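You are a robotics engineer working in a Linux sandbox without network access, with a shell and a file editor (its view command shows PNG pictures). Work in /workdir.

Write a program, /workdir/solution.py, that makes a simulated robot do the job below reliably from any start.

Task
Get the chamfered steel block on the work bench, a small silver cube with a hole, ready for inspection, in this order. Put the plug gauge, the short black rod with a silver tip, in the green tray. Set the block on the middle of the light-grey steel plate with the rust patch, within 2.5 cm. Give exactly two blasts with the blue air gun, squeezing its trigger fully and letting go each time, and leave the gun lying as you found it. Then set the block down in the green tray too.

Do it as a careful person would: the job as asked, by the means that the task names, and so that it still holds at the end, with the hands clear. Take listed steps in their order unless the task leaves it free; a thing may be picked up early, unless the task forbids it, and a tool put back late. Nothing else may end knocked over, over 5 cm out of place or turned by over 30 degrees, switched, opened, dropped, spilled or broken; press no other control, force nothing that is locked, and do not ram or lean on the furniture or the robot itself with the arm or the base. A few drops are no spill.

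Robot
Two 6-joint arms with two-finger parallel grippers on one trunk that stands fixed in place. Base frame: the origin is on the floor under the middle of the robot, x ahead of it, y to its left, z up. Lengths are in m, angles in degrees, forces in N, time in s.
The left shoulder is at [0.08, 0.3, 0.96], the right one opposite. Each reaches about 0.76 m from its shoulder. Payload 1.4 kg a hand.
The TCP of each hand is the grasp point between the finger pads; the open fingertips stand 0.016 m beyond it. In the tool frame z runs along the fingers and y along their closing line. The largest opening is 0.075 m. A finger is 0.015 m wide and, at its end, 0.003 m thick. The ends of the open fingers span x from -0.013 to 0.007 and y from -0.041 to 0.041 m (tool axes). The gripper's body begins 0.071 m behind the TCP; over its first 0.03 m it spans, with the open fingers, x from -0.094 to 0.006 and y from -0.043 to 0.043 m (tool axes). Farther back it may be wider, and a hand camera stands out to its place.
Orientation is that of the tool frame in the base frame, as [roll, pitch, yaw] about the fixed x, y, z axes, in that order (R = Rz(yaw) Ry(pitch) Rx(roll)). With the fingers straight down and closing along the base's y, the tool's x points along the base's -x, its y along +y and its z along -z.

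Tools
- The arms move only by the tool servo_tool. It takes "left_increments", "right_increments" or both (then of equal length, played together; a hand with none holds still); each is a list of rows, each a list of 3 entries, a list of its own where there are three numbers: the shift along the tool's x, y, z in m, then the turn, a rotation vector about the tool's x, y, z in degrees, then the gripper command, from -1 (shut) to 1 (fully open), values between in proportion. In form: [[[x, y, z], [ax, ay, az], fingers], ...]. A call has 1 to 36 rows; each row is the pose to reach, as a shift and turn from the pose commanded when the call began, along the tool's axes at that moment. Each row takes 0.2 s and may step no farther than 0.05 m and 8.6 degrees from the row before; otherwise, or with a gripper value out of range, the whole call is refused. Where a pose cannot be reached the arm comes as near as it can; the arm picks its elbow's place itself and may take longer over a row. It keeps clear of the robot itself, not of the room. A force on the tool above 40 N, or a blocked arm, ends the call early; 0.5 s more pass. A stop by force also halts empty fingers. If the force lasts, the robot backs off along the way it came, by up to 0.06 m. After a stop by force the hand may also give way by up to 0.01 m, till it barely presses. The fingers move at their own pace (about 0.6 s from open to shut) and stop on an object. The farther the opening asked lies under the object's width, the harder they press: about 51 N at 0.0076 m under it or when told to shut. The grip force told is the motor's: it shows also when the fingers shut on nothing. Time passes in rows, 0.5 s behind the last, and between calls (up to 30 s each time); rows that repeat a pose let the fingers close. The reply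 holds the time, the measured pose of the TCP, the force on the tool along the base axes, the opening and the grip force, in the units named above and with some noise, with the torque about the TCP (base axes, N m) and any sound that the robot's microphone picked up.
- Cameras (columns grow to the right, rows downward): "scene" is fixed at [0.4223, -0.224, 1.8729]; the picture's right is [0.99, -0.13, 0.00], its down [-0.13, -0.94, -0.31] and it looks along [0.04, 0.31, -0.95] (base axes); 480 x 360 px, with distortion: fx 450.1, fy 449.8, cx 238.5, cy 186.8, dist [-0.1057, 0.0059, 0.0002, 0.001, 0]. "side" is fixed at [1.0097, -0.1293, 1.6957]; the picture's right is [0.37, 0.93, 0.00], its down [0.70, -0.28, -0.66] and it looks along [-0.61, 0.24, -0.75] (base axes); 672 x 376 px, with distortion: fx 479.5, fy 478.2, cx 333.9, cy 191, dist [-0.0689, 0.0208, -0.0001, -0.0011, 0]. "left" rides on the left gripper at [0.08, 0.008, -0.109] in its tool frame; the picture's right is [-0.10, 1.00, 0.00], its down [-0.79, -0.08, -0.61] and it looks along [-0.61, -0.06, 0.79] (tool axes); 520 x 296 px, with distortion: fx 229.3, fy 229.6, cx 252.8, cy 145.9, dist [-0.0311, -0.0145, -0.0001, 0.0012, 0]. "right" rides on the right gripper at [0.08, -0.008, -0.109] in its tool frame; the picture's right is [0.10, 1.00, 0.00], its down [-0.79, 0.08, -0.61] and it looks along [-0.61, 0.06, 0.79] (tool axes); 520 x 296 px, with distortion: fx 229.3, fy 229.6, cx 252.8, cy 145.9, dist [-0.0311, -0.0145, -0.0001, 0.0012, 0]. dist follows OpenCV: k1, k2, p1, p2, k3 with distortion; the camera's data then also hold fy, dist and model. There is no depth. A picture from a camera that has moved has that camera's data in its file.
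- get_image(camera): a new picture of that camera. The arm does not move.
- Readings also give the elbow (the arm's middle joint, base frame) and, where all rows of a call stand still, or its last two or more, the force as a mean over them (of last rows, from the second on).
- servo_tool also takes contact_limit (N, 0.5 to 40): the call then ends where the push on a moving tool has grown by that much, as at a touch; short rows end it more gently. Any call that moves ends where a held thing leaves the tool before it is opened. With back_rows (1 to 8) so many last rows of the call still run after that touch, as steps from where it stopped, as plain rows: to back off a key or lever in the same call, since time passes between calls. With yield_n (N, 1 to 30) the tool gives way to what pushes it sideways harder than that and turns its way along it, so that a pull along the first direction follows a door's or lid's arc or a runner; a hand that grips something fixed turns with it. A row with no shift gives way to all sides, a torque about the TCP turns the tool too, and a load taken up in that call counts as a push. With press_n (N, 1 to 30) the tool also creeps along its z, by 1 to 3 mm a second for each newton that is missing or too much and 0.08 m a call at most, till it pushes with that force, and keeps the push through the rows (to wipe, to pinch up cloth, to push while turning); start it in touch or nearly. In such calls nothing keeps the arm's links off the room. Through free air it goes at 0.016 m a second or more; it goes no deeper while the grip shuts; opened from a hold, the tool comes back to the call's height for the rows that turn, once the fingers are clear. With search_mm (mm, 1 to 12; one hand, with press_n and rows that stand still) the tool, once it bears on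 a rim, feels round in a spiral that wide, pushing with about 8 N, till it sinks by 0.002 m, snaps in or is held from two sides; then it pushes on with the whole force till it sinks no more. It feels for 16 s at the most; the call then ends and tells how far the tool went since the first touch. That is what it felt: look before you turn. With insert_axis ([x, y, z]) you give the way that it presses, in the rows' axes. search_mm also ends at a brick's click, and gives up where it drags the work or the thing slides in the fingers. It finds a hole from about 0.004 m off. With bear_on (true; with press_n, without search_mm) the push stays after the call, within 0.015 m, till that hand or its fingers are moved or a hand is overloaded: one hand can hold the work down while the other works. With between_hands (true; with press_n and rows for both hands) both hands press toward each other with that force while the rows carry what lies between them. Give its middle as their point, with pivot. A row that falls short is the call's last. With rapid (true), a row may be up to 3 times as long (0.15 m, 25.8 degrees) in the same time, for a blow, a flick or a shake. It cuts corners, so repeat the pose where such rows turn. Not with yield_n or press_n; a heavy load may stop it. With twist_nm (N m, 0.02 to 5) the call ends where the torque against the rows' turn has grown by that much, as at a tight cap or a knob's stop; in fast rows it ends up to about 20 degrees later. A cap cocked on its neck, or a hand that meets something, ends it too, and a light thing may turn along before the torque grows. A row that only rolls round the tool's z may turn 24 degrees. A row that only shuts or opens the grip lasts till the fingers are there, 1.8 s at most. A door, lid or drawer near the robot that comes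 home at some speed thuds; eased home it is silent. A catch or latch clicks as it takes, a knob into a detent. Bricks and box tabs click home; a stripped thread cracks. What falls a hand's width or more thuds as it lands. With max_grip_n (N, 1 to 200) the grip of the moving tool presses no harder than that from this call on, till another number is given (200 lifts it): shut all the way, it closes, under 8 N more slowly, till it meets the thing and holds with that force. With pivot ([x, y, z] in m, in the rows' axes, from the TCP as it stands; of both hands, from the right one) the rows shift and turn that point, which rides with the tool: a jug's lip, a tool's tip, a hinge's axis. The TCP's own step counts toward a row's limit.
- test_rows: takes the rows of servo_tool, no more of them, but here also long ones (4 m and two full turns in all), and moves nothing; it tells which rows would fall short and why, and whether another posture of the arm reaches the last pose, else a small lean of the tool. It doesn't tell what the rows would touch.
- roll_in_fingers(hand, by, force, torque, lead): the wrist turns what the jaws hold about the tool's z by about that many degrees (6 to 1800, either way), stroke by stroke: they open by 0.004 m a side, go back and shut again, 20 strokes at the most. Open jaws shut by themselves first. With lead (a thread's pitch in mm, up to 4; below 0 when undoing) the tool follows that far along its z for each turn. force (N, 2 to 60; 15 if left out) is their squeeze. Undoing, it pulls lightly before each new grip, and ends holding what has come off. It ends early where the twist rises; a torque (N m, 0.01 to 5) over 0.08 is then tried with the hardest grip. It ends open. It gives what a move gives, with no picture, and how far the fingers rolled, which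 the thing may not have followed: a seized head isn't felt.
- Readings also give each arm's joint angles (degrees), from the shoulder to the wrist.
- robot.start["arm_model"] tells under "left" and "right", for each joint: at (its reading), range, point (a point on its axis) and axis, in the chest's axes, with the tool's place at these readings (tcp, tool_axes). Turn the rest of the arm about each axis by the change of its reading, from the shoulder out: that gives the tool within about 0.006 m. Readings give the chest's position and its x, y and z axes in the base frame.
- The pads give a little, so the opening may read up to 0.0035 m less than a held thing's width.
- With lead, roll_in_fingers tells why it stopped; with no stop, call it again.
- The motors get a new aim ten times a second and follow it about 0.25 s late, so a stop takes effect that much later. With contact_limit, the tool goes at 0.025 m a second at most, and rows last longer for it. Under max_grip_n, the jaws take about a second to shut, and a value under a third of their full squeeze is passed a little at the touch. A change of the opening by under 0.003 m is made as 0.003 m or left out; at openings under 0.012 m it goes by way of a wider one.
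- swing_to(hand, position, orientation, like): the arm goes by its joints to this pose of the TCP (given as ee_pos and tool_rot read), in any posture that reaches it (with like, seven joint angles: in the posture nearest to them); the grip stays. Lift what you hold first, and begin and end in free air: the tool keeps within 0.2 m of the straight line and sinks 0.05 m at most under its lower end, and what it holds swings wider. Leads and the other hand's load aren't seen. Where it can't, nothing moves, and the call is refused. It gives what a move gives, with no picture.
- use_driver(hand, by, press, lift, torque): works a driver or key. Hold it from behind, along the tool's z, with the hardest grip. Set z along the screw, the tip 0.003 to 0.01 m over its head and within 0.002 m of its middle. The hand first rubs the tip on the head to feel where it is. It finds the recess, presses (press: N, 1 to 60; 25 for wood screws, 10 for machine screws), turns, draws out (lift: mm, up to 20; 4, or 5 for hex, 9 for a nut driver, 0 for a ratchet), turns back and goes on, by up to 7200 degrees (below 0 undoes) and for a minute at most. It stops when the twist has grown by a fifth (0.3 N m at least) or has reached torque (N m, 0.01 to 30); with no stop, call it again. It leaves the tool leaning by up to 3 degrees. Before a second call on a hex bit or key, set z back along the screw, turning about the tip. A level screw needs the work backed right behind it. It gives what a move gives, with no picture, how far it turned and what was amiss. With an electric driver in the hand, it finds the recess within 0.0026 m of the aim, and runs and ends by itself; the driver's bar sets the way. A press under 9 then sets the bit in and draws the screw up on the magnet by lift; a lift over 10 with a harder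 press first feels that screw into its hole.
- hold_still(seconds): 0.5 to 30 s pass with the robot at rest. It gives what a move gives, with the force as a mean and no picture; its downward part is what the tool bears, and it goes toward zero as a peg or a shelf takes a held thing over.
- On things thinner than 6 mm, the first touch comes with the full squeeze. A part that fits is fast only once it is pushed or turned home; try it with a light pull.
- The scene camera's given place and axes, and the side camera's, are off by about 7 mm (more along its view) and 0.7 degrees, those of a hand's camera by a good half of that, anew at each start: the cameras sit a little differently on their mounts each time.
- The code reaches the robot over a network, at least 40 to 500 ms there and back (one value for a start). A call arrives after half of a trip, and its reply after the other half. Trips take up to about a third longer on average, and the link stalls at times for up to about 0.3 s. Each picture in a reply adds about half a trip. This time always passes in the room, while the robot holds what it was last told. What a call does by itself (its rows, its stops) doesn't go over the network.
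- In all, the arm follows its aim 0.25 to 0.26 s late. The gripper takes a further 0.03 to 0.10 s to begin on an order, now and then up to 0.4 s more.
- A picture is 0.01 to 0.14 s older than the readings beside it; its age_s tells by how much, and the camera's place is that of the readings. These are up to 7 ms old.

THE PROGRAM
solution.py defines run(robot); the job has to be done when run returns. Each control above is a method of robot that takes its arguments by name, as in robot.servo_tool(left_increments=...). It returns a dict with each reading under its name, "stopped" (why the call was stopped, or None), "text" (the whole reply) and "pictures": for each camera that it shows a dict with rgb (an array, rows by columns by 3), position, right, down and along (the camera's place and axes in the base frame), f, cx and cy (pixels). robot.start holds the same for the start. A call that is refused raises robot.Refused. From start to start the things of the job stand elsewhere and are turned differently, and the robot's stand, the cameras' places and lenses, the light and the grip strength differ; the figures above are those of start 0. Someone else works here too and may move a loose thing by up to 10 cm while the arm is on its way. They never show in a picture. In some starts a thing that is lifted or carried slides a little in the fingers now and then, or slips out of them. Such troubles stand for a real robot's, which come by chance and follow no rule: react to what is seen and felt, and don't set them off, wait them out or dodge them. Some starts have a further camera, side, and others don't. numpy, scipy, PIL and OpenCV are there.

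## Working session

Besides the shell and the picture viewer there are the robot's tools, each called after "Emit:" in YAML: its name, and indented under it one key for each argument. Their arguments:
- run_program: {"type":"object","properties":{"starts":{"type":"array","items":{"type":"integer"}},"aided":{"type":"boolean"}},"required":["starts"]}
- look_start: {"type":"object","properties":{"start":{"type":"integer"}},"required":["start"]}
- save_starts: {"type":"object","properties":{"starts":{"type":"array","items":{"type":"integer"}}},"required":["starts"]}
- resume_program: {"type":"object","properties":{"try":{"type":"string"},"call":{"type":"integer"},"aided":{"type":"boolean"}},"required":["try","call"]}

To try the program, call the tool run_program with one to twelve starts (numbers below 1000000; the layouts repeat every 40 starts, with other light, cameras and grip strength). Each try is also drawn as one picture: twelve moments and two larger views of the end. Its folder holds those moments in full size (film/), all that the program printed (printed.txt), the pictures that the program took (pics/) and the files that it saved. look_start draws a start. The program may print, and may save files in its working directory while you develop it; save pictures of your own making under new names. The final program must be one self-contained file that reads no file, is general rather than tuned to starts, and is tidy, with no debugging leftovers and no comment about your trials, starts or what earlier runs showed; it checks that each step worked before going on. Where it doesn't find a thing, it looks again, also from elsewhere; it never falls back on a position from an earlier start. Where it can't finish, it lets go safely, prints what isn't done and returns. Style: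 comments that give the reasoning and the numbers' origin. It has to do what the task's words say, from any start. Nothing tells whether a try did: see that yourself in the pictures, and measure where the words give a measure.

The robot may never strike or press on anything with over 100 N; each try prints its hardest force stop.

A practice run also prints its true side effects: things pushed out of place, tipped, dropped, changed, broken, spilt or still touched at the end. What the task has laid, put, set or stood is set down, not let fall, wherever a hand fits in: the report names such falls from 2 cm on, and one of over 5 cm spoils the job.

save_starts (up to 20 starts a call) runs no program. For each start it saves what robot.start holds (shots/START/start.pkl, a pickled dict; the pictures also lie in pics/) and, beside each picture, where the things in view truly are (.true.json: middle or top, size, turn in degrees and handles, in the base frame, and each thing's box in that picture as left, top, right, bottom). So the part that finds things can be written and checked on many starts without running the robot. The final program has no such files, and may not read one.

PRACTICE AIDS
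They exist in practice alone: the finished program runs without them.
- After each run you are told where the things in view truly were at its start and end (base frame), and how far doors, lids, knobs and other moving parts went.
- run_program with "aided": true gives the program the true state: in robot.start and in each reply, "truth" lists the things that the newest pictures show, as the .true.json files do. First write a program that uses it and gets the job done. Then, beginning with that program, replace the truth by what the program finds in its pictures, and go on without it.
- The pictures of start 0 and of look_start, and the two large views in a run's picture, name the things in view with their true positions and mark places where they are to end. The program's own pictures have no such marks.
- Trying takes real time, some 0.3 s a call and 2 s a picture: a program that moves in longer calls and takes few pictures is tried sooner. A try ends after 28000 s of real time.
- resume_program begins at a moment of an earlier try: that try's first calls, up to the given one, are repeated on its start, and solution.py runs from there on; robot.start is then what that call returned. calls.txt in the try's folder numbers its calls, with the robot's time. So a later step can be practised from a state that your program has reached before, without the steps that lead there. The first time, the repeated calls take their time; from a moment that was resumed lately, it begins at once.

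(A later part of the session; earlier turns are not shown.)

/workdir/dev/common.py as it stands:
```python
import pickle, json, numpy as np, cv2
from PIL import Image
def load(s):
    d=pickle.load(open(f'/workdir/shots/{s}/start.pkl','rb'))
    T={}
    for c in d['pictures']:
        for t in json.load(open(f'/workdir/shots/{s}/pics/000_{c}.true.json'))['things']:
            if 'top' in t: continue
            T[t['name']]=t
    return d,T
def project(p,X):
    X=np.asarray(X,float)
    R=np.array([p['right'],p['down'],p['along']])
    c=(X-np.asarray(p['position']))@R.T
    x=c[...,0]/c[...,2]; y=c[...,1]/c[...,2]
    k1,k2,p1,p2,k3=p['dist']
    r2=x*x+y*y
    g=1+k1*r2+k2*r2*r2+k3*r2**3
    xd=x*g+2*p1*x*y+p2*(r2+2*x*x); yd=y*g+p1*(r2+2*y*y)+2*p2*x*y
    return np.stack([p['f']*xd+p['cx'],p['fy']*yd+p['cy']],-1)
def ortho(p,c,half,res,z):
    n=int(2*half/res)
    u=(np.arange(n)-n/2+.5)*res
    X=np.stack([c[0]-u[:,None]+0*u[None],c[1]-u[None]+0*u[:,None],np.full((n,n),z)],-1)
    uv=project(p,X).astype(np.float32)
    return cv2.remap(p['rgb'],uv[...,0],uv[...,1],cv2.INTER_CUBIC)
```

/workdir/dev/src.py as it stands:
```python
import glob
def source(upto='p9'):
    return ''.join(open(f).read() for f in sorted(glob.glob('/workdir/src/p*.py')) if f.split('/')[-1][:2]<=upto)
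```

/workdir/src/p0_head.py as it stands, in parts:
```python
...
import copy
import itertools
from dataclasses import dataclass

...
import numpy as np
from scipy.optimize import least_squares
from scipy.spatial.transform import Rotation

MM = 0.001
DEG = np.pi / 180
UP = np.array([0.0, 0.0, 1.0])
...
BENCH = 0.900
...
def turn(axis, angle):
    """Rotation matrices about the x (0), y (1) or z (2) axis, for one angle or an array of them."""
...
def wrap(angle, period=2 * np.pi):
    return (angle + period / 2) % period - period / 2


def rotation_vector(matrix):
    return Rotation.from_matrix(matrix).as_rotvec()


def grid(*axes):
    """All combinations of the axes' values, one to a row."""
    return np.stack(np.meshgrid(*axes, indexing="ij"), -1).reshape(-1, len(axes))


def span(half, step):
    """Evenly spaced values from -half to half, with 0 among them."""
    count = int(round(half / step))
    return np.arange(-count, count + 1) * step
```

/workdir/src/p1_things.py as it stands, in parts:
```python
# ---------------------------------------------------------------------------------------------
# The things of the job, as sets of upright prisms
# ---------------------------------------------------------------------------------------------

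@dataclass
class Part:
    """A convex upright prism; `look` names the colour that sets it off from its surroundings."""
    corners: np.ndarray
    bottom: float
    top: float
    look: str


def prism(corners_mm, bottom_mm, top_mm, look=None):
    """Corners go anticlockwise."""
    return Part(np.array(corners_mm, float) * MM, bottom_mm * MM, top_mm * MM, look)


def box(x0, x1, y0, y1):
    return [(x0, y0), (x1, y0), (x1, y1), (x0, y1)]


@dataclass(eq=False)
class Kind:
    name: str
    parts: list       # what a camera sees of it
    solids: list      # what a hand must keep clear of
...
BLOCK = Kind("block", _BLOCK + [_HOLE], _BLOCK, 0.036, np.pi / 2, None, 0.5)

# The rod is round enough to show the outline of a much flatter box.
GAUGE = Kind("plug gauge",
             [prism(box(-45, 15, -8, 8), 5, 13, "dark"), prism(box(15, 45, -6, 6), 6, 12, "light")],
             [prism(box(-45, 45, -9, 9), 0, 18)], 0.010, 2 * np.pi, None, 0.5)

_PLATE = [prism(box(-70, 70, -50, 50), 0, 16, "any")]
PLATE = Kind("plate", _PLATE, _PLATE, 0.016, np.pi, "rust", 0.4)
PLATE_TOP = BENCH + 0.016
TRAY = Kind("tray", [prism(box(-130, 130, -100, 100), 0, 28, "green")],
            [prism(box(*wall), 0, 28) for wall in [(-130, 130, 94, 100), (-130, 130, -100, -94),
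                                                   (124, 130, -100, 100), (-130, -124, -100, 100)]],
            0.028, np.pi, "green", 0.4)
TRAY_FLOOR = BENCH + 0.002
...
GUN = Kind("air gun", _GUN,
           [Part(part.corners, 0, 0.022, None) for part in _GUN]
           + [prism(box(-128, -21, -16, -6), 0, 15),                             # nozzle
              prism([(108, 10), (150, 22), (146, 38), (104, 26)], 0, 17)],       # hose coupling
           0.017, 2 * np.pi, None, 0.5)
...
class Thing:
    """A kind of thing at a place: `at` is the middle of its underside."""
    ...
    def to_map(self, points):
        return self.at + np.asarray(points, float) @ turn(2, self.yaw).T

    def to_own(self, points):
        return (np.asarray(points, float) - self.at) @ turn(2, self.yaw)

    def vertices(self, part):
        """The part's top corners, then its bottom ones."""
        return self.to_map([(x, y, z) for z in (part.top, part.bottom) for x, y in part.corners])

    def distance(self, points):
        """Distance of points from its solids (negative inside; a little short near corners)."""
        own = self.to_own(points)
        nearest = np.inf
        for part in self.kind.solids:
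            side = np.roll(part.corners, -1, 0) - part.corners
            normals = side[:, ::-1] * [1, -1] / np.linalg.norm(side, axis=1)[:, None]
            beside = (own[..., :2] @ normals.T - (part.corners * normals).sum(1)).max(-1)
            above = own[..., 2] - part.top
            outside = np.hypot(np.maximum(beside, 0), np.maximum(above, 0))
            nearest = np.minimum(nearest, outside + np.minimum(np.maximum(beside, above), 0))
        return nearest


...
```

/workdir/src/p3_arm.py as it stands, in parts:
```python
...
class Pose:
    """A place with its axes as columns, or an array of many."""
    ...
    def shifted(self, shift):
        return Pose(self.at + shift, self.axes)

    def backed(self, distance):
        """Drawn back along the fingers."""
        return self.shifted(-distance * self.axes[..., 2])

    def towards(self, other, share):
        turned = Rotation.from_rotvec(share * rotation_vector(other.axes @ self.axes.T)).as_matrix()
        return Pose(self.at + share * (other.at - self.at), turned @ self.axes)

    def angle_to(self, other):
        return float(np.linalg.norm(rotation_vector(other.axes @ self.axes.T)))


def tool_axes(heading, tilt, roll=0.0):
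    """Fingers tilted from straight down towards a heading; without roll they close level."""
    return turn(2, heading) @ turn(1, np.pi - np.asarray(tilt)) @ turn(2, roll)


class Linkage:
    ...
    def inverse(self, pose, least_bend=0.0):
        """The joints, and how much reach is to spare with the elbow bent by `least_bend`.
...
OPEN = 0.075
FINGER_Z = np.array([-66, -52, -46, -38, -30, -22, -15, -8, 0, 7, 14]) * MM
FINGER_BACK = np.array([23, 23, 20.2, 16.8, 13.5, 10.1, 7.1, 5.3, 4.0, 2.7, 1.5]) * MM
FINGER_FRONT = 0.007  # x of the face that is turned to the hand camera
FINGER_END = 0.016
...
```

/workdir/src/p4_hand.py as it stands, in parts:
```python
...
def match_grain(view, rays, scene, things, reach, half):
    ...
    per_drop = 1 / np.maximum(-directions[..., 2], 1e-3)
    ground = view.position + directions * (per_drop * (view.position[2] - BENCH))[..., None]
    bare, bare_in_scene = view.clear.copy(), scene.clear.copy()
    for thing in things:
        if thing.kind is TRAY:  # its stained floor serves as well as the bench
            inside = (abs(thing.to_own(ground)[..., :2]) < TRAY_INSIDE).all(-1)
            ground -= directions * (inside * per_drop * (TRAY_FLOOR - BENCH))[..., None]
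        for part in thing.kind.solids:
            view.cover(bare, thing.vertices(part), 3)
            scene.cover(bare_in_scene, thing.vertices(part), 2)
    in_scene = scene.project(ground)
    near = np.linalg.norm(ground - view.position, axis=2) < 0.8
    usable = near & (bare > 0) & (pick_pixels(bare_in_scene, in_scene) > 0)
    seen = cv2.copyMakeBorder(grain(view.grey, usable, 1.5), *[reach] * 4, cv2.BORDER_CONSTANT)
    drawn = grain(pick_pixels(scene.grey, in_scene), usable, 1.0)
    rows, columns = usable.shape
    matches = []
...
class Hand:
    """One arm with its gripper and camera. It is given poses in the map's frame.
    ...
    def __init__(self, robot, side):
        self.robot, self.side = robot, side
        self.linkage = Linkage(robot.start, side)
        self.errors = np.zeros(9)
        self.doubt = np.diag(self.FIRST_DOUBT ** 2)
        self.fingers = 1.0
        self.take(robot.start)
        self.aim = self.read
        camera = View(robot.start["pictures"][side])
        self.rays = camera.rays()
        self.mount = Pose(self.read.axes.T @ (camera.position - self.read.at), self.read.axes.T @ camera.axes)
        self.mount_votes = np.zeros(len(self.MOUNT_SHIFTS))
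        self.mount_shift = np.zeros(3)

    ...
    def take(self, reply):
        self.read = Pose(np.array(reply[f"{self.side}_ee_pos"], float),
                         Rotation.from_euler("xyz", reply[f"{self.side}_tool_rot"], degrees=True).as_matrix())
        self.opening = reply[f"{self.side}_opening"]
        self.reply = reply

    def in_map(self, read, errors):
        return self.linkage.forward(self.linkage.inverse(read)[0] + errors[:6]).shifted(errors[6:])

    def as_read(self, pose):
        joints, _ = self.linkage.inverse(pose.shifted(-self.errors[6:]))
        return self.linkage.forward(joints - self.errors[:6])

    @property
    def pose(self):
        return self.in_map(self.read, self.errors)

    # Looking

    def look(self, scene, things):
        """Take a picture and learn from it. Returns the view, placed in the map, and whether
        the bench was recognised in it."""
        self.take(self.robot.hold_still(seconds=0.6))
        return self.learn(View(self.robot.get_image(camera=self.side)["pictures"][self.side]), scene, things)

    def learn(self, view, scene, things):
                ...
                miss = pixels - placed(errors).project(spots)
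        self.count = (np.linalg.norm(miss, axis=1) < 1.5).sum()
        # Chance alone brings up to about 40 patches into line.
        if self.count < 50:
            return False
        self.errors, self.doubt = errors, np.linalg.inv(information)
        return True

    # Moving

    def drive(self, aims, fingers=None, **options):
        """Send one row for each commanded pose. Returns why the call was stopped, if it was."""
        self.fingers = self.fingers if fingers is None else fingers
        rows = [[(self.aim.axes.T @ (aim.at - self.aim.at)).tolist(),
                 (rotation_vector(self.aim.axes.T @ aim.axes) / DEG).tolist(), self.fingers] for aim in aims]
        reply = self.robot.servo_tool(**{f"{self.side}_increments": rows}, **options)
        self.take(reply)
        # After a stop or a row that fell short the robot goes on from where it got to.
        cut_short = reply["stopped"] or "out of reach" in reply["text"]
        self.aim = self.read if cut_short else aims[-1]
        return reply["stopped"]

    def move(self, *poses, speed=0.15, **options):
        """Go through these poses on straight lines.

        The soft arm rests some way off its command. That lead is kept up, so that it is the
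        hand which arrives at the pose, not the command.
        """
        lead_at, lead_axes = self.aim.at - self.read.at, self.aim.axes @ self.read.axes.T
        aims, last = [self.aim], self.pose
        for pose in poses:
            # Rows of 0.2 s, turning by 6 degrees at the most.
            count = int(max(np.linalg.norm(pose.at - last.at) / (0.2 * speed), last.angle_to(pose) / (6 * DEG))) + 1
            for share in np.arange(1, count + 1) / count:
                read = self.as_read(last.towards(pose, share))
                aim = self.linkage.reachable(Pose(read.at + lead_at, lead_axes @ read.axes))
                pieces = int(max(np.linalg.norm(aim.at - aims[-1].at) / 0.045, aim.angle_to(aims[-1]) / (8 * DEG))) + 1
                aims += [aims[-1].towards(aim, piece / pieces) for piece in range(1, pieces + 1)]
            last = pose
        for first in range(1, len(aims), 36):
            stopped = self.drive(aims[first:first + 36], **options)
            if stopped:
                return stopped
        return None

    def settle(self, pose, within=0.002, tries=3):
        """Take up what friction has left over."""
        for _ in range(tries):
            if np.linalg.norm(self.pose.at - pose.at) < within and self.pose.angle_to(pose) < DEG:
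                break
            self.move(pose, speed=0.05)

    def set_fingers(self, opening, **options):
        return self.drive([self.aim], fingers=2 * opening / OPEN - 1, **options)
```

View /workdir/dev/o.png

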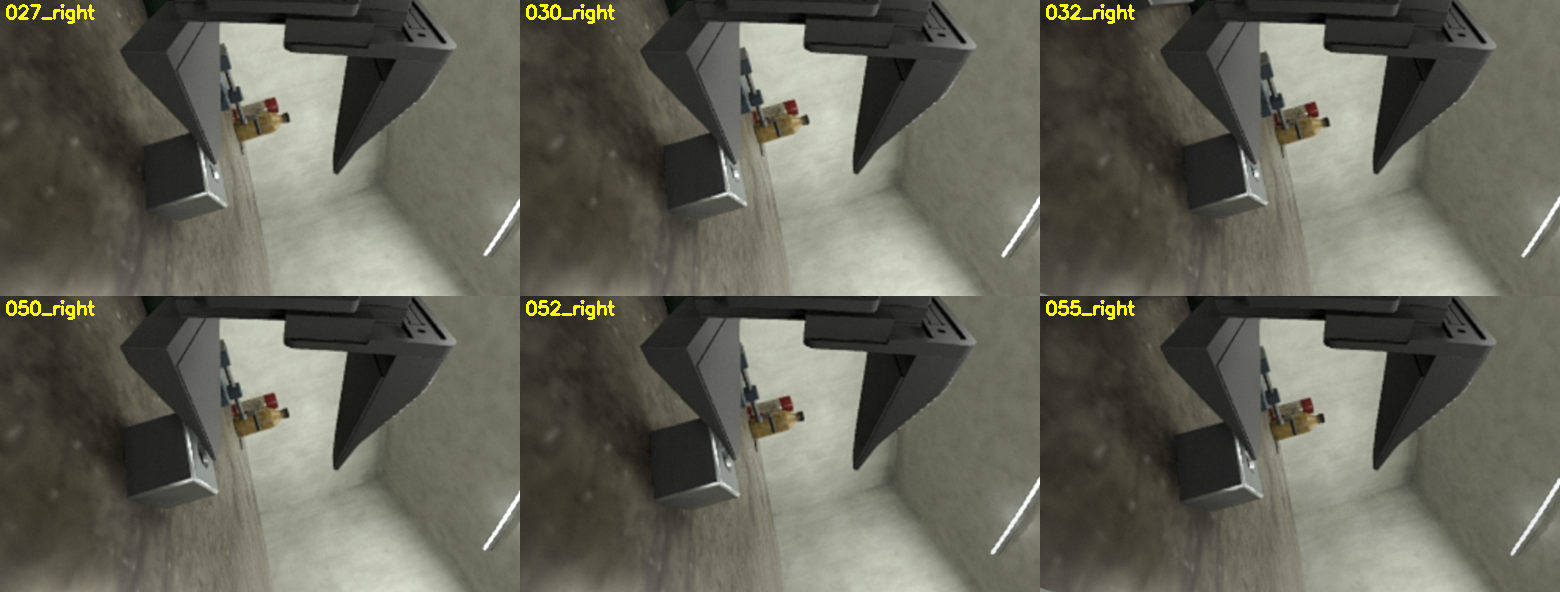

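```bash
cd /workdir; python3 - <<'E'
p='src/p0_head.py'; s=open(p).read()
s=s.replace("import itertools\n","import re\n"); s=s.replace("from scipy.optimize import least_squares\n","")
open(p,'w').write(s)

p='src/p1_things.py'; s=open(p).read()
old=s[s.index("@dataclass\nclass Part"):s.index("def box(")]
new='''@dataclass
class Part:
    """A convex solid; `look` names the colour that sets it off from its surroundings."""
    corners: np.ndarray   # its plan, anticlockwise
    top: float
    vertices: np.ndarray
    look: str


def prism(corners_mm, bottom_mm, top_mm, look=None):
    """The vertices are the top corners, then the bottom ones."""
    vertices = np.array([(x, y, z) for z in (top_mm, bottom_mm) for x, y in corners_mm]) * MM
    return Part(np.array(corners_mm) * MM, top_mm * MM, vertices, look)


def rod(x0, x1, radius, axis_height, look):
    ring = np.arange(8) * np.pi / 4
    vertices = np.array([(x, radius * np.cos(a), axis_height + radius * np.sin(a)) for x in (x0, x1) for a in ring])
    return Part(np.array(box(x0, x1, -radius, radius)) * MM, (axis_height + radius) * MM, vertices * MM, look)


'''
s=s.replace(old,new)
old=s[s.index("# The rod is round enough"):s.index("_PLATE = ")]
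new='''GAUGE = Kind("plug gauge", [rod(-45, 15, 8.5, 9, "dark"), rod(15, 45, 6, 9, "light")],
             [prism(box(-45, 45, -9, 9), 0, 18)], 0.010, 2 * np.pi, None, 0.5)

'''
s=s.replace(old,new)
s=s.replace("[Part(part.corners, 0, 0.022, None) for part in _GUN]","[prism(part.corners / MM, 0, 22) for part in _GUN]")
old=s[s.index("    def vertices(self, part):"):s.index("    def distance(")]
s=s.replace(old,'''    @property
    def top(self):
        return self.at[2] + max(part.top for part in self.kind.solids)

''')
s=s.replace("as sets of upright prisms","as sets of convex solids")
open(p,'w').write(s)
for p in ('src/p2_see.py','src/p4_hand.py'):
    s=open(p).read(); s=s.replace("thing.vertices(part)","thing.to_map(part.vertices)"); open(p,'w').write(s)

p='src/p4_hand.py'; s=open(p).read()
old=s[s.index("    # Moving"):]
new='''    # Moving

    def drive(self, aims, **options):
        """Command these poses, one to a row. Returns why the robot stopped early, if it did."""
        while aims:
            rows = [[(self.aim.axes.T @ (aim.at - self.aim.at)).tolist(),
                     (rotation_vector(self.aim.axes.T @ aim.axes) / DEG).tolist(), self.fingers]
                    for aim in aims[:36]]
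            self.take(self.robot.servo_tool(**{f"{self.side}_increments": rows}, **options))
            if self.reply["stopped"]:
                self.aim, self.aim_is_guess = self.read, True
                return self.reply["stopped"]
            # A row that falls short is a call's last; the rest are sent again from there.
            short = re.search(r"out of reach.*?row (\\d+)", self.reply["text"])
            done = int(short[1]) if short else len(rows)
            self.aim, aims = aims[done - 1], aims[done:]
        return None

    def steer(self, aims, **options):
        """Like drive, but the poses are kept within reach and cut into rows of legal length."""
        rows = [self.aim]
        for aim in map(self.linkage.reachable, aims):
            last = rows[-1]
            count = int(max(np.linalg.norm(aim.at - last.at) / 0.045, aim.angle_to(last) / (8 * DEG))) + 1
            rows += [last.towards(aim, piece / count) for piece in range(1, count + 1)]
        return self.drive(rows[1:], **options)

    def move(self, *poses, speed=0.15):
        """Go through these poses on straight lines.

        The soft arm rests some way off its command. That lead is kept up, so that it is the
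        hand which arrives at the pose, not the command.
        """
        lead_at, lead_axes = self.aim.at - self.read.at, self.read.axes.T @ self.aim.axes
        aims, last = [], self.pose
        for pose in poses:
            # Rows of 0.2 s, turning by 6 degrees at the most.
            count = int(max(np.linalg.norm(pose.at - last.at) / (0.2 * speed), last.angle_to(pose) / (6 * DEG))) + 1
            for piece in range(1, count + 1):
                read = self.as_read(last.towards(pose, piece / count))
                aims.append(Pose(read.at + lead_at, read.axes @ lead_axes))
            last = pose
        return self.steer(aims)

    def settle(self, pose, within=0.003, tries=4):
        """Take up what friction and load have left over."""
        for _ in range(tries):
            if np.linalg.norm(self.pose.at - pose.at) < within and self.pose.angle_to(pose) < 1.5 * DEG:
                break
            stopped = self.move(pose, speed=0.05)
            if stopped:
                return stopped
        return None

    def set_fingers(self, opening):
        self.fingers = 2 * opening / OPEN - 1
        self.drive([self.aim])
        self.take(self.robot.hold_still(seconds=0.5))

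    def posture(self, heading, radius, height, tilt):
        """A pose with the whole arm in one upright plane."""
        at = self.linkage.base + radius * np.array([np.cos(heading), np.sin(heading), 0])
        return Pose(np.array([at[0], at[1], height]), tool_axes(heading, tilt))

    def bearing(self, at):
        return np.arctan2(at[..., 1] - self.linkage.base[1], at[..., 0] - self.linkage.base[0])

    def park(self, swing=20 * DEG):
        """Up over the tallest things, and back beside the trunk, out of the scene camera's way."""
        parked = self.posture(swing if self.side == "left" else -swing, 0.30, 1.05, 15 * DEG)
        here = self.pose
        if np.linalg.norm(here.at - parked.at) > 0.04:
            self.move(here.shifted(UP * max(0.0, 0.99 - here.at[2])), parked)
        if self.aim_is_guess:  # folded up like this, the arm rests within 3 mm of its command
            self.aim, self.aim_is_guess = self.read, False


'''
s=s.replace(old,new)
s=s.replace("        self.aim = self.read\n        camera","        self.aim, self.aim_is_guess = self.read, False\n        camera")
open(p,'w').write(s)
E
cat > src/p5_plan.py <<'E'
# ---------------------------------------------------------------------------------------------
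# Choosing poses
# ---------------------------------------------------------------------------------------------

APPROACH = 0.085  # a hand comes in along its fingers from this far; from there it sees what it is after
TILTS = np.array([30, 35, 40, 44, 48, 52, 55, 58]) * DEG

_Z = np.array([16, 4, -10, -25, -40, -55, -70]) * MM
FINGER_POINTS = np.array([(x, side * (OPEN / 2 + y), z)
                          for z, back, far in zip(_Z, np.interp(_Z, FINGER_Z, FINGER_BACK),
                                                  np.interp(_Z, [-0.071, FINGER_END], [-0.05, -0.013]))
                          for side in (-1, 1) for x in (FINGER_FRONT, far) for y in (0, back)])
BODY_POINTS = grid(np.linspace(-0.094, 0.006, 5), np.linspace(-0.043, 0.043, 5), [-0.071, -0.1, -0.13])
# The hand camera is a 22 mm cube behind its lens. Under a tilted hand it hangs lowest of all.
CAMERA_POINTS = grid(span(0.011, 0.011), span(0.011, 0.011), [-0.022, -0.011, 0])


def clearance(hand, poses, things, level):
    """How near the open hand comes to the bench or to a thing, when it works at this level.

    The fingertips are meant to come close to what lies no higher than that.
    """
    body = poses.to_map(np.vstack([BODY_POINTS, hand.mount.to_map(CAMERA_POINTS)]))
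    fingers = poses.to_map(FINGER_POINTS)
    nearest = body[..., 2].min(-1) - BENCH
    for thing in things:
        nearest = np.minimum(nearest, thing.distance(body).min(-1))
        if thing.top > level + MM:
            nearest = np.minimum(nearest, thing.distance(fingers).min(-1))
    return nearest


def want(value, ample):
    """0 where a value is ample, rising to 1 as it runs out."""
    return (1 - np.minimum(value, ample) / ample) ** 2


def pose_costs(hand, poses, things, level):
    """Costs for being short of reach or of room; infinite for poses that can't be taken."""
    joints, spare = hand.linkage.inverse(poses.shifted(-hand.errors[6:]), 13 * DEG + max(hand.errors[2], 0))
    read, ranges = joints - hand.errors[:6], hand.linkage.ranges
    able = (spare > 0) & ((read > ranges[:, 0] + 6 * DEG) & (read < ranges[:, 1] - 6 * DEG)).all(-1)
    room = np.zeros(len(spare))
    room[able] = np.minimum(*[clearance(hand, poses[able].backed(back), things, level) for back in (0, 0.025)])
    # The hand gets to within about 4 mm of a pose.
    return np.where(able & (room > 0.005), want(spare, 0.025) + 4 * want(room, 0.02), np.inf)


def tip_drop(tilt):
    """How far the fingertips' lowest corner lies under the TCP."""
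    return FINGER_END * np.cos(tilt) + FINGER_FRONT * np.sin(tilt)


def ahead(heading):
    return np.stack([np.cos(heading), np.sin(heading), np.zeros_like(heading)], -1)


def grasp_poses(at, heading, tilt, short, height):
    """The TCP lies `short` before a thing's middle and `height` above its underside."""
    offset = UP * np.asarray(height)[..., None] - ahead(heading) * np.asarray(short)[..., None]
    return Pose(at + offset, tool_axes(heading, tilt + 0 * heading))


def grasps(thing):
    """Ways to take the block or the gauge: heading, tilt, short and height, and their costs.

    Either one turns into line with the closing fingers, so these may come a little askew.
    """
    if thing.kind is BLOCK:
        side, askew, tilt, short, height = grid(np.arange(4) * np.pi / 2, span(16 * DEG, 8 * DEG), TILTS,
                                                [0.004, 0.009, 0.014], [0.026, 0.030, 0.034]).T
        costs = (askew / (14 * DEG)) ** 2 + ((short - 0.004) / 0.009) ** 2 + ((height - 0.026) / 0.008) ** 2
    else:
        side, askew, tilt = grid([0, np.pi], span(24 * DEG, 6 * DEG), TILTS).T
        # The fingertips go down to 1 mm over the surface, round the handle near the rod's middle.
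        short, height = 0.005 + 0.012 * np.cos(side), tip_drop(tilt) + MM
        costs = (askew / (18 * DEG)) ** 2
    return np.column_stack([thing.yaw + side + askew, tilt, short, height]), costs + ((tilt - TILTS[0]) / 0.4) ** 2


def places(hand, kind, target, things):
    """Spots and headings at which a thing may be set down on the plate or in the tray, with costs."""
    if target.kind is PLATE:
        spots = grid(span(0.008, 0.004), span(0.008, 0.004), [PLATE_TOP - BENCH])
        costs = (np.linalg.norm(spots[:, :2], axis=1) / 0.007) ** 2
    else:
        spots = grid(span(0.075, 0.015), span(0.045, 0.015), [TRAY_FLOOR - BENCH])
        # The gauge goes towards an end of the tray, which leaves the rest to the block.
        costs = 0.5 * want(abs(spots[:, 0]), 0.06) * (kind is GAUGE)
    index, swing = grid(np.arange(len(spots)), span(40 * DEG, 10 * DEG)).T
    spots, costs = target.to_map(spots)[index.astype(int)], costs[index.astype(int)]
    headings = hand.bearing(spots) + swing
    rim = Pose(spots, turn(2, headings)).to_map(kind.solids[0].vertices * [1, 1, 0] + 0.005 * UP)
    rim = np.concatenate([rim, (rim + np.roll(rim, 1, 1)) / 2], 1)
    room = np.min([thing.distance(rim).min(-1) for thing in things if thing.kind is not PLATE], axis=0)
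    costs = np.where(room > 0.012, costs + 2 * want(room, 0.035) + 0.3 * swing ** 2, np.inf)
    return spots, headings, costs


@dataclass
class Plan:
    cost: float
    hand: Hand
    grasp: Pose
    spot: np.ndarray   # where the middle of the thing's underside is to go
    swing: float       # by how much the hand turns it on the way


def plan_transfer(hands, thing, target, things):
    """The best way to take a thing to the target, or None. The hand keeps its tilt on the way,
    so that the thing lands as flat as it lay."""
    others = [other for other in things if other.kind is not thing.kind]
    plans = []
    for hand in hands:
        ways, costs = grasps(thing)
        poses = grasp_poses(thing.at, *ways.T)
        costs = costs + pose_costs(hand, poses, others, thing.at[2])
        spots, headings, spot_costs = places(hand, thing.kind, target, others)
        if target.kind is PLATE:
            # The hand on the tray's side has to take it up again, so leave it square to that hand.
            tray = next(other for other in others if other.kind is TRAY)
            next_hand = min(hands, key=lambda other: np.linalg.norm(other.linkage.base - tray.at))
            spot_costs = spot_costs + wrap(headings - next_hand.bearing(spots), np.pi / 2) ** 2 * 3
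        for tilt in TILTS:
            best = np.where(ways[:, 1] == tilt, costs, np.inf).argmin()
            if ways[best, 1] != tilt or costs[best] >= min([plan.cost for plan in plans], default=np.inf):
                continue
            totals = costs[best] + spot_costs + pose_costs(
                hand, grasp_poses(spots, headings, *ways[best, 1:]), others, spots[0, 2])
            place = totals.argmin()
            if np.isfinite(totals[place]):
                plans.append(Plan(totals[place], hand, poses[best], spots[place], headings[place] - ways[best, 0]))
    return min(plans, key=lambda plan: plan.cost, default=None)


def plan_squeeze(hands, gun, things):
    """The hand and pose for pinching trigger and handle of the gun where it lies, or None.

    The handle's back runs at 23 degrees to the barrel. The fingers close square to it, near the
    trigger's end, where that has the most leverage.
    """
    pinch = gun.to_map(turn(2, 23 * DEG) @ [0.055, -0.0155, 0])
    askew, tilt = grid(np.array([-12, -6, 0, 6]) * DEG, TILTS).T
    poses = grasp_poses(pinch, gun.yaw + 23 * DEG + askew, tilt, 0.004, tip_drop(tilt) + 0.003)
    others = [other for other in things if other is not gun]
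    choices = []
    for hand in hands:
        costs = pose_costs(hand, poses, others, BENCH) + (askew / (10 * DEG)) ** 2 + ((tilt - TILTS[0]) / 0.4) ** 2
        costs += 4 * want(clearance(hand, poses, [gun], gun.top), 0.02)
        choices += [(cost, hand, poses[index]) for index, cost in enumerate(costs) if np.isfinite(cost)]
    return min(choices, key=lambda choice: choice[0])[1:] if choices else None


E
cat > dev/t_plan.py <<'E'
import sys,time
from src import source
exec(source('p5'))
from common import load
N={'plug gauge':(GAUGE,180),'chamfered steel block':(BLOCK,0),'steel plate':(PLATE,90),'green tray':(TRAY,0),'air blow gun':(GUN,0)}
class Rb: pass
def truth(T):
    return {k:Thing(k,np.array([*T[n]['centre'][:2],PLATE_TOP if k is GAUGE else BENCH]),(T[n]['yaw']+dy)*DEG) for n,(k,dy) in N.items()}
def tilt(p): return np.arccos(-p.axes[2,2])/DEG
def head(p): return np.arctan2(p.axes[1,2],p.axes[0,2])
if __name__=='__main__':
  for s in range(int(sys.argv[1]),int(sys.argv[2])):
    d,T=load(s); rb=Rb(); rb.start=d; H=[Hand(rb,x) for x in('left','right')]; W=truth(T); t0=time.time()
    o=f'{s:2d} r={min(np.linalg.norm((W[BLOCK].at-h.linkage.base)[:2]) for h in H):.3f}'
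    for k,t in ((GAUGE,TRAY),(BLOCK,PLATE),(GUN,None),(BLOCK,TRAY)):
        if k is GUN:
            q=plan_squeeze(H,W[GUN],list(W.values())); o+=' | gun '+(f'{q[0].side[0]} t{tilt(q[1]):.0f} {wrap(head(q[1])-W[GUN].yaw)/DEG:3.0f} c{clearance(q[0],q[1],list(W.values()),1)*1000:3.0f}' if q else 'NONE'); continue
        p=plan_transfer(H,W[k],W[t],list(W.values()))
        if p is None:
            o+=' | NONE                  '; W[k]=Thing(k,W[t].at+UP*.016,.8); continue
        o+=f' | {p.hand.side[0]} t{tilt(p.grasp):.0f} a{wrap(head(p.grasp)-W[k].yaw,np.pi/2)/DEG:3.0f} h{(p.grasp.at[2]-W[k].at[2])*1000:.0f} cost {p.cost:.1f}'
        W[k]=Thing(k,p.spot,head(p.grasp)+p.swing)
    print(o,round(time.time()-t0,1),flush=True)
E
cd dev; (python3 t_plan.py 0 20 > a.txt & python3 t_plan.py 20 40 > b.txt; wait); cat a.txt b.txt
```

```text
 0 r=0.583 | l t30 a  0 h18 cost 0.0 | r t44 a  0 h26 cost 0.6 | gun r t30  23 c 57 | l t30 a -0 h26 cost 0.0 1.0
 1 r=0.647 | l t30 a  0 h18 cost 0.0 | r t48 a -8 h30 cost 3.0 | gun r t30  23 c 56 | l t40 a  0 h26 cost 0.3 1.0
 2 r=0.503 | l t40 a  0 h18 cost 0.2 | r t40 a  0 h26 cost 0.3 | gun r t30  23 c 56 | l t40 a -0 h26 cost 1.4 1.8
 3 r=0.618 | l t35 a -6 h18 cost 0.2 | r t44 a -8 h26 cost 1.4 | gun r t30  23 c 56 | l t35 a -0 h26 cost 0.0 1.4
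 4 r=0.618 | l t52 a  0 h16 cost 4.4 | r t55 a -0 h30 cost 3.2 | gun r t30  23 c 56 | NONE                   0.4
 5 r=0.632 | l t44 a -6 h17 cost 0.5 | r t48 a  0 h26 cost 0.8 | gun r t30  23 c 57 | l t44 a  0 h26 cost 0.5 1.2
 6 r=0.619 | l t35 a -6 h18 cost 0.2 | r t48 a  8 h26 cost 1.0 | gun r t30  23 c 57 | l t35 a  0 h26 cost 0.0 1.3
 7 r=0.641 | l t35 a -6 h18 cost 0.2 | r t44 a -0 h26 cost 1.5 | gun r t30  23 c 56 | l t35 a  0 h26 cost 0.0 1.2
 8 r=0.682 | l t40 a  0 h18 cost 0.2 | r t55 a  0 h30 cost 2.5 | gun r t30  23 c 56 | l t40 a -0 h26 cost 0.2 1.2
 9 r=0.501 | l t30 a  0 h18 cost 0.0 | r t30 a  0 h26 cost 0.0 | gun r t30  23 c 56 | l t30 a  0 h26 cost 0.0 1.0
10 r=0.770 | l t48 a  0 h17 cost 0.7 | NONE                   | gun r t40  23 c 39 | l t48 a -0 h26 cost 1.0 1.1
11 r=0.526 | l t40 a  0 h18 cost 0.2 | r t40 a  0 h26 cost 0.3 | gun r t30  23 c 56 | l t40 a  0 h26 cost 0.2 1.4
12 r=0.572 | l t48 a  0 h17 cost 0.7 | r t48 a  0 h26 cost 1.2 | gun r t40  23 c 38 | l t44 a  0 h26 cost 2.0 1.6
13 r=0.579 | l t30 a  0 h18 cost 0.0 | r t35 a  0 h26 cost 0.6 | gun r t30  23 c 57 | l t30 a -0 h26 cost 0.0 0.9
14 r=0.670 | l t40 a  0 h18 cost 0.2 | r t55 a-16 h26 cost 3.7 | gun r t30  23 c 56 | l t40 a  0 h26 cost 0.2 1.7
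15 r=0.708 | l t30 a  0 h18 cost 0.0 | NONE                   | gun r t35  23 c 47 | l t35 a -0 h26 cost 0.1 0.6
16 r=0.504 | l t30 a  0 h18 cost 0.0 | r t30 a  0 h26 cost 0.1 | gun r t30  23 c 56 | l t30 a -0 h26 cost 0.0 1.2
17 r=0.721 | l t40 a  0 h18 cost 0.3 | NONE                   | gun r t44  23 c 32 | l t44 a -0 h26 cost 0.6 0.9
18 r=0.513 | l t40 a  0 h18 cost 0.2 | r t40 a  0 h26 cost 0.3 | gun r t30  23 c 56 | l t40 a  0 h26 cost 1.7 2.1
19 r=0.640 | l t30 a  0 h18 cost 0.0 | r t48 a  0 h30 cost 1.4 | gun r t30  23 c 57 | l t30 a -0 h26 cost 0.0 1.0
20 r=0.616 | l t35 a -6 h18 cost 0.2 | r t44 a  0 h26 cost 0.5 | gun r t30  23 c 55 | l t35 a  0 h26 cost 0.2 1.0
21 r=0.698 | l t40 a  0 h18 cost 0.2 | NONE                   | gun r t30  23 c 57 | l t40 a -0 h26 cost 0.2 0.9
22 r=0.587 | l t30 a  0 h18 cost 0.0 | r t40 a  0 h30 cost 1.9 | gun r t30  23 c 57 | l t30 a -0 h26 cost 0.0 1.0
23 r=0.436 | l t35 a -6 h18 cost 0.2 | r t30 a  0 h26 cost 0.0 | gun r t30  23 c 56 | l t35 a  0 h26 cost 0.0 1.8
24 r=0.731 | l t40 a  0 h18 cost 0.2 | NONE                   | gun r t30  23 c 56 | l t40 a -0 h26 cost 0.2 1.0
25 r=0.692 | l t40 a  0 h18 cost 0.2 | l t55 a-16 h30 cost 6.1 | gun r t30  23 c 56 | l t40 a  0 h26 cost 0.2 1.1
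26 r=0.620 | l t35 a -6 h18 cost 0.2 | r t44 a -0 h26 cost 0.9 | gun r t30  23 c 56 | l t35 a  0 h26 cost 0.0 1.4
27 r=0.584 | l t48 a  0 h17 cost 0.7 | r t48 a  0 h30 cost 1.2 | gun r t40  23 c 39 | l t48 a -0 h26 cost 0.8 1.3
28 r=0.622 | l t35 a -6 h18 cost 0.2 | r t44 a -8 h26 cost 1.1 | gun r t30  23 c 56 | l t35 a -0 h26 cost 0.0 1.6
29 r=0.772 | l t48 a  0 h17 cost 0.7 | NONE                   | gun r t40  23 c 38 | l t48 a -0 h26 cost 1.1 1.2
30 r=0.733 | l t40 a  0 h18 cost 0.2 | NONE                   | gun r t30  23 c 56 | l t40 a -0 h26 cost 0.2 0.9
31 r=0.617 | l t48 a  0 h17 cost 0.7 | r t52 a -0 h30 cost 2.8 | gun r t40  23 c 38 | l t48 a  0 h26 cost 1.0 1.3
32 r=0.660 | l t35 a  0 h18 cost 0.1 | r t48 a -8 h30 cost 3.5 | gun r t35  23 c 46 | l t40 a -0 h26 cost 0.4 1.0
33 r=0.650 | l t35 a -6 h18 cost 0.2 | r t52 a  0 h26 cost 1.0 | gun r t30  23 c 57 | l t35 a -0 h26 cost 0.0 1.5
34 r=0.647 | l t44 a -6 h17 cost 0.5 | r t48 a  8 h26 cost 2.9 | gun r t30  23 c 56 | l t44 a  0 h26 cost 0.4 1.1
35 r=0.665 | l t44 a -6 h17 cost 0.5 | r t52 a  0 h26 cost 1.4 | gun r t30  23 c 56 | l t44 a  0 h26 cost 0.4 1.2
36 r=0.695 | l t30 a  0 h18 cost 0.0 | NONE                   | gun r t30  23 c 55 | l t30 a -0 h26 cost 0.0 0.6
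37 r=0.685 | l t30 a  0 h18 cost 0.0 | NONE                   | gun r t35  23 c 47 | l t40 a -0 h26 cost 0.2 0.9
38 r=0.681 | l t35 a  0 h18 cost 0.0 | r t55 a  8 h26 cost 4.0 | gun r t35  23 c 47 | l t35 a -0 h26 cost 0.0 1.2
39 r=0.697 | l t35 a  0 h18 cost 0.1 | r t58 a -8 h34 cost 5.9 | gun r t35  23 c 48 | l t40 a  0 h26 cost 0.3 1.1
```

```bash
cd /workdir; python3 - <<'E'
p='src/p5_plan.py'; s=open(p).read()
s=s.replace('''        spots = grid(span(0.075, 0.015), span(0.045, 0.015), [TRAY_FLOOR - BENCH])
        # The gauge goes towards an end of the tray, which leaves the rest to the block.
        costs = 0.5 * want(abs(spots[:, 0]), 0.06) * (kind is GAUGE)
''','''        spots = grid(span(0.09, 0.015), span(0.06, 0.015), [TRAY_FLOOR - BENCH])
        costs = np.zeros(len(spots))
''')
s=s.replace('''def plan_transfer(hands, thing, target, things):
    """The best way to take a thing to the target, or None. The hand keeps its tilt on the way,
    so that the thing lands as flat as it lay."""''','''def plan_transfer(hands, thing, target, things, keep_free=None):
    """The best way to take a thing to the target, well away from the spot `keep_free`, or None.

    The hand keeps its tilt on the way, so that the thing lands as flat as it lay.
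    """''')
s=s.replace('''        if target.kind is PLATE:
            # The hand on''','''        if keep_free is not None:
            spot_costs = spot_costs + 30 * want(np.linalg.norm(spots - keep_free, axis=1), 0.10)
        if target.kind is PLATE:
            # The hand on''')
open(p,'w').write(s)
p='dev/t_plan.py'; s=open(p).read()
s=s.replace("        p=plan_transfer(H,W[k],W[t],list(W.values()))\n","""        kf=None
        if k is GAUGE:
            hh=min(H,key=lambda h:np.linalg.norm(h.linkage.base-W[TRAY].at))
            q=plan_transfer(H,Thing(BLOCK,W[PLATE].at+UP*.016,hh.bearing(W[PLATE].at)),W[TRAY],[W[x] for x in (PLATE,TRAY,GUN)]); kf=q and q.spot
        p=plan_transfer(H,W[k],W[t],list(W.values()),kf)
""").replace("cost {p.cost:.1f}'","cost {p.cost:.1f} {(W[t].to_own(p.spot)[:2]*1000).round()}'")
open(p,'w').write(s)
E
cd dev; python3 t_plan.py 2 6; python3 t_plan.py 10 13
```

```text
 2 r=0.503 | l t40 a  0 h18 cost 1.4 [60. 30.] | r t40 a  0 h26 cost 0.3 [0. 0.] | gun r t30  23 c 56 | l t40 a -0 h26 cost 0.2 [ -0. -30.] 3.5
 3 r=0.618 | l t35 a -6 h18 cost 0.2 [45. 30.] | r t44 a -8 h26 cost 1.4 [0. 0.] | gun r t30  23 c 56 | l t35 a -0 h26 cost 0.0 [-45. -15.] 2.4
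 4 r=0.618 | l t52 a  0 h16 cost 26.1 [60. 15.] | r t55 a -0 h30 cost 3.2 [0. 0.] | gun r t30  23 c 56 | NONE                   0.8
 5 r=0.632 | l t48 a  0 h17 cost 1.0 [-60.  30.] | r t48 a  0 h26 cost 0.8 [0. 0.] | gun r t30  23 c 57 | l t44 a  0 h26 cost 0.4 [ 45. -15.] 2.9
10 r=0.770 | l t48 a  0 h17 cost 1.4 [45. 30.] | NONE                   | gun r t40  23 c 39 | l t48 a -0 h26 cost 0.6 [-60. -15.] 3.0
11 r=0.526 | l t40 a  0 h18 cost 0.7 [60. 30.] | r t40 a  0 h26 cost 0.3 [0. 0.] | gun r t30  23 c 56 | l t40 a  0 h26 cost 0.2 [-30. -30.] 3.0
12 r=0.572 | l t48 a  0 h17 cost 2.5 [-45.  45.] | r t48 a  0 h26 cost 1.2 [0. 0.] | gun r t40  23 c 38 | l t48 a  0 h26 cost 0.6 [ 45. -15.] 2.6
```

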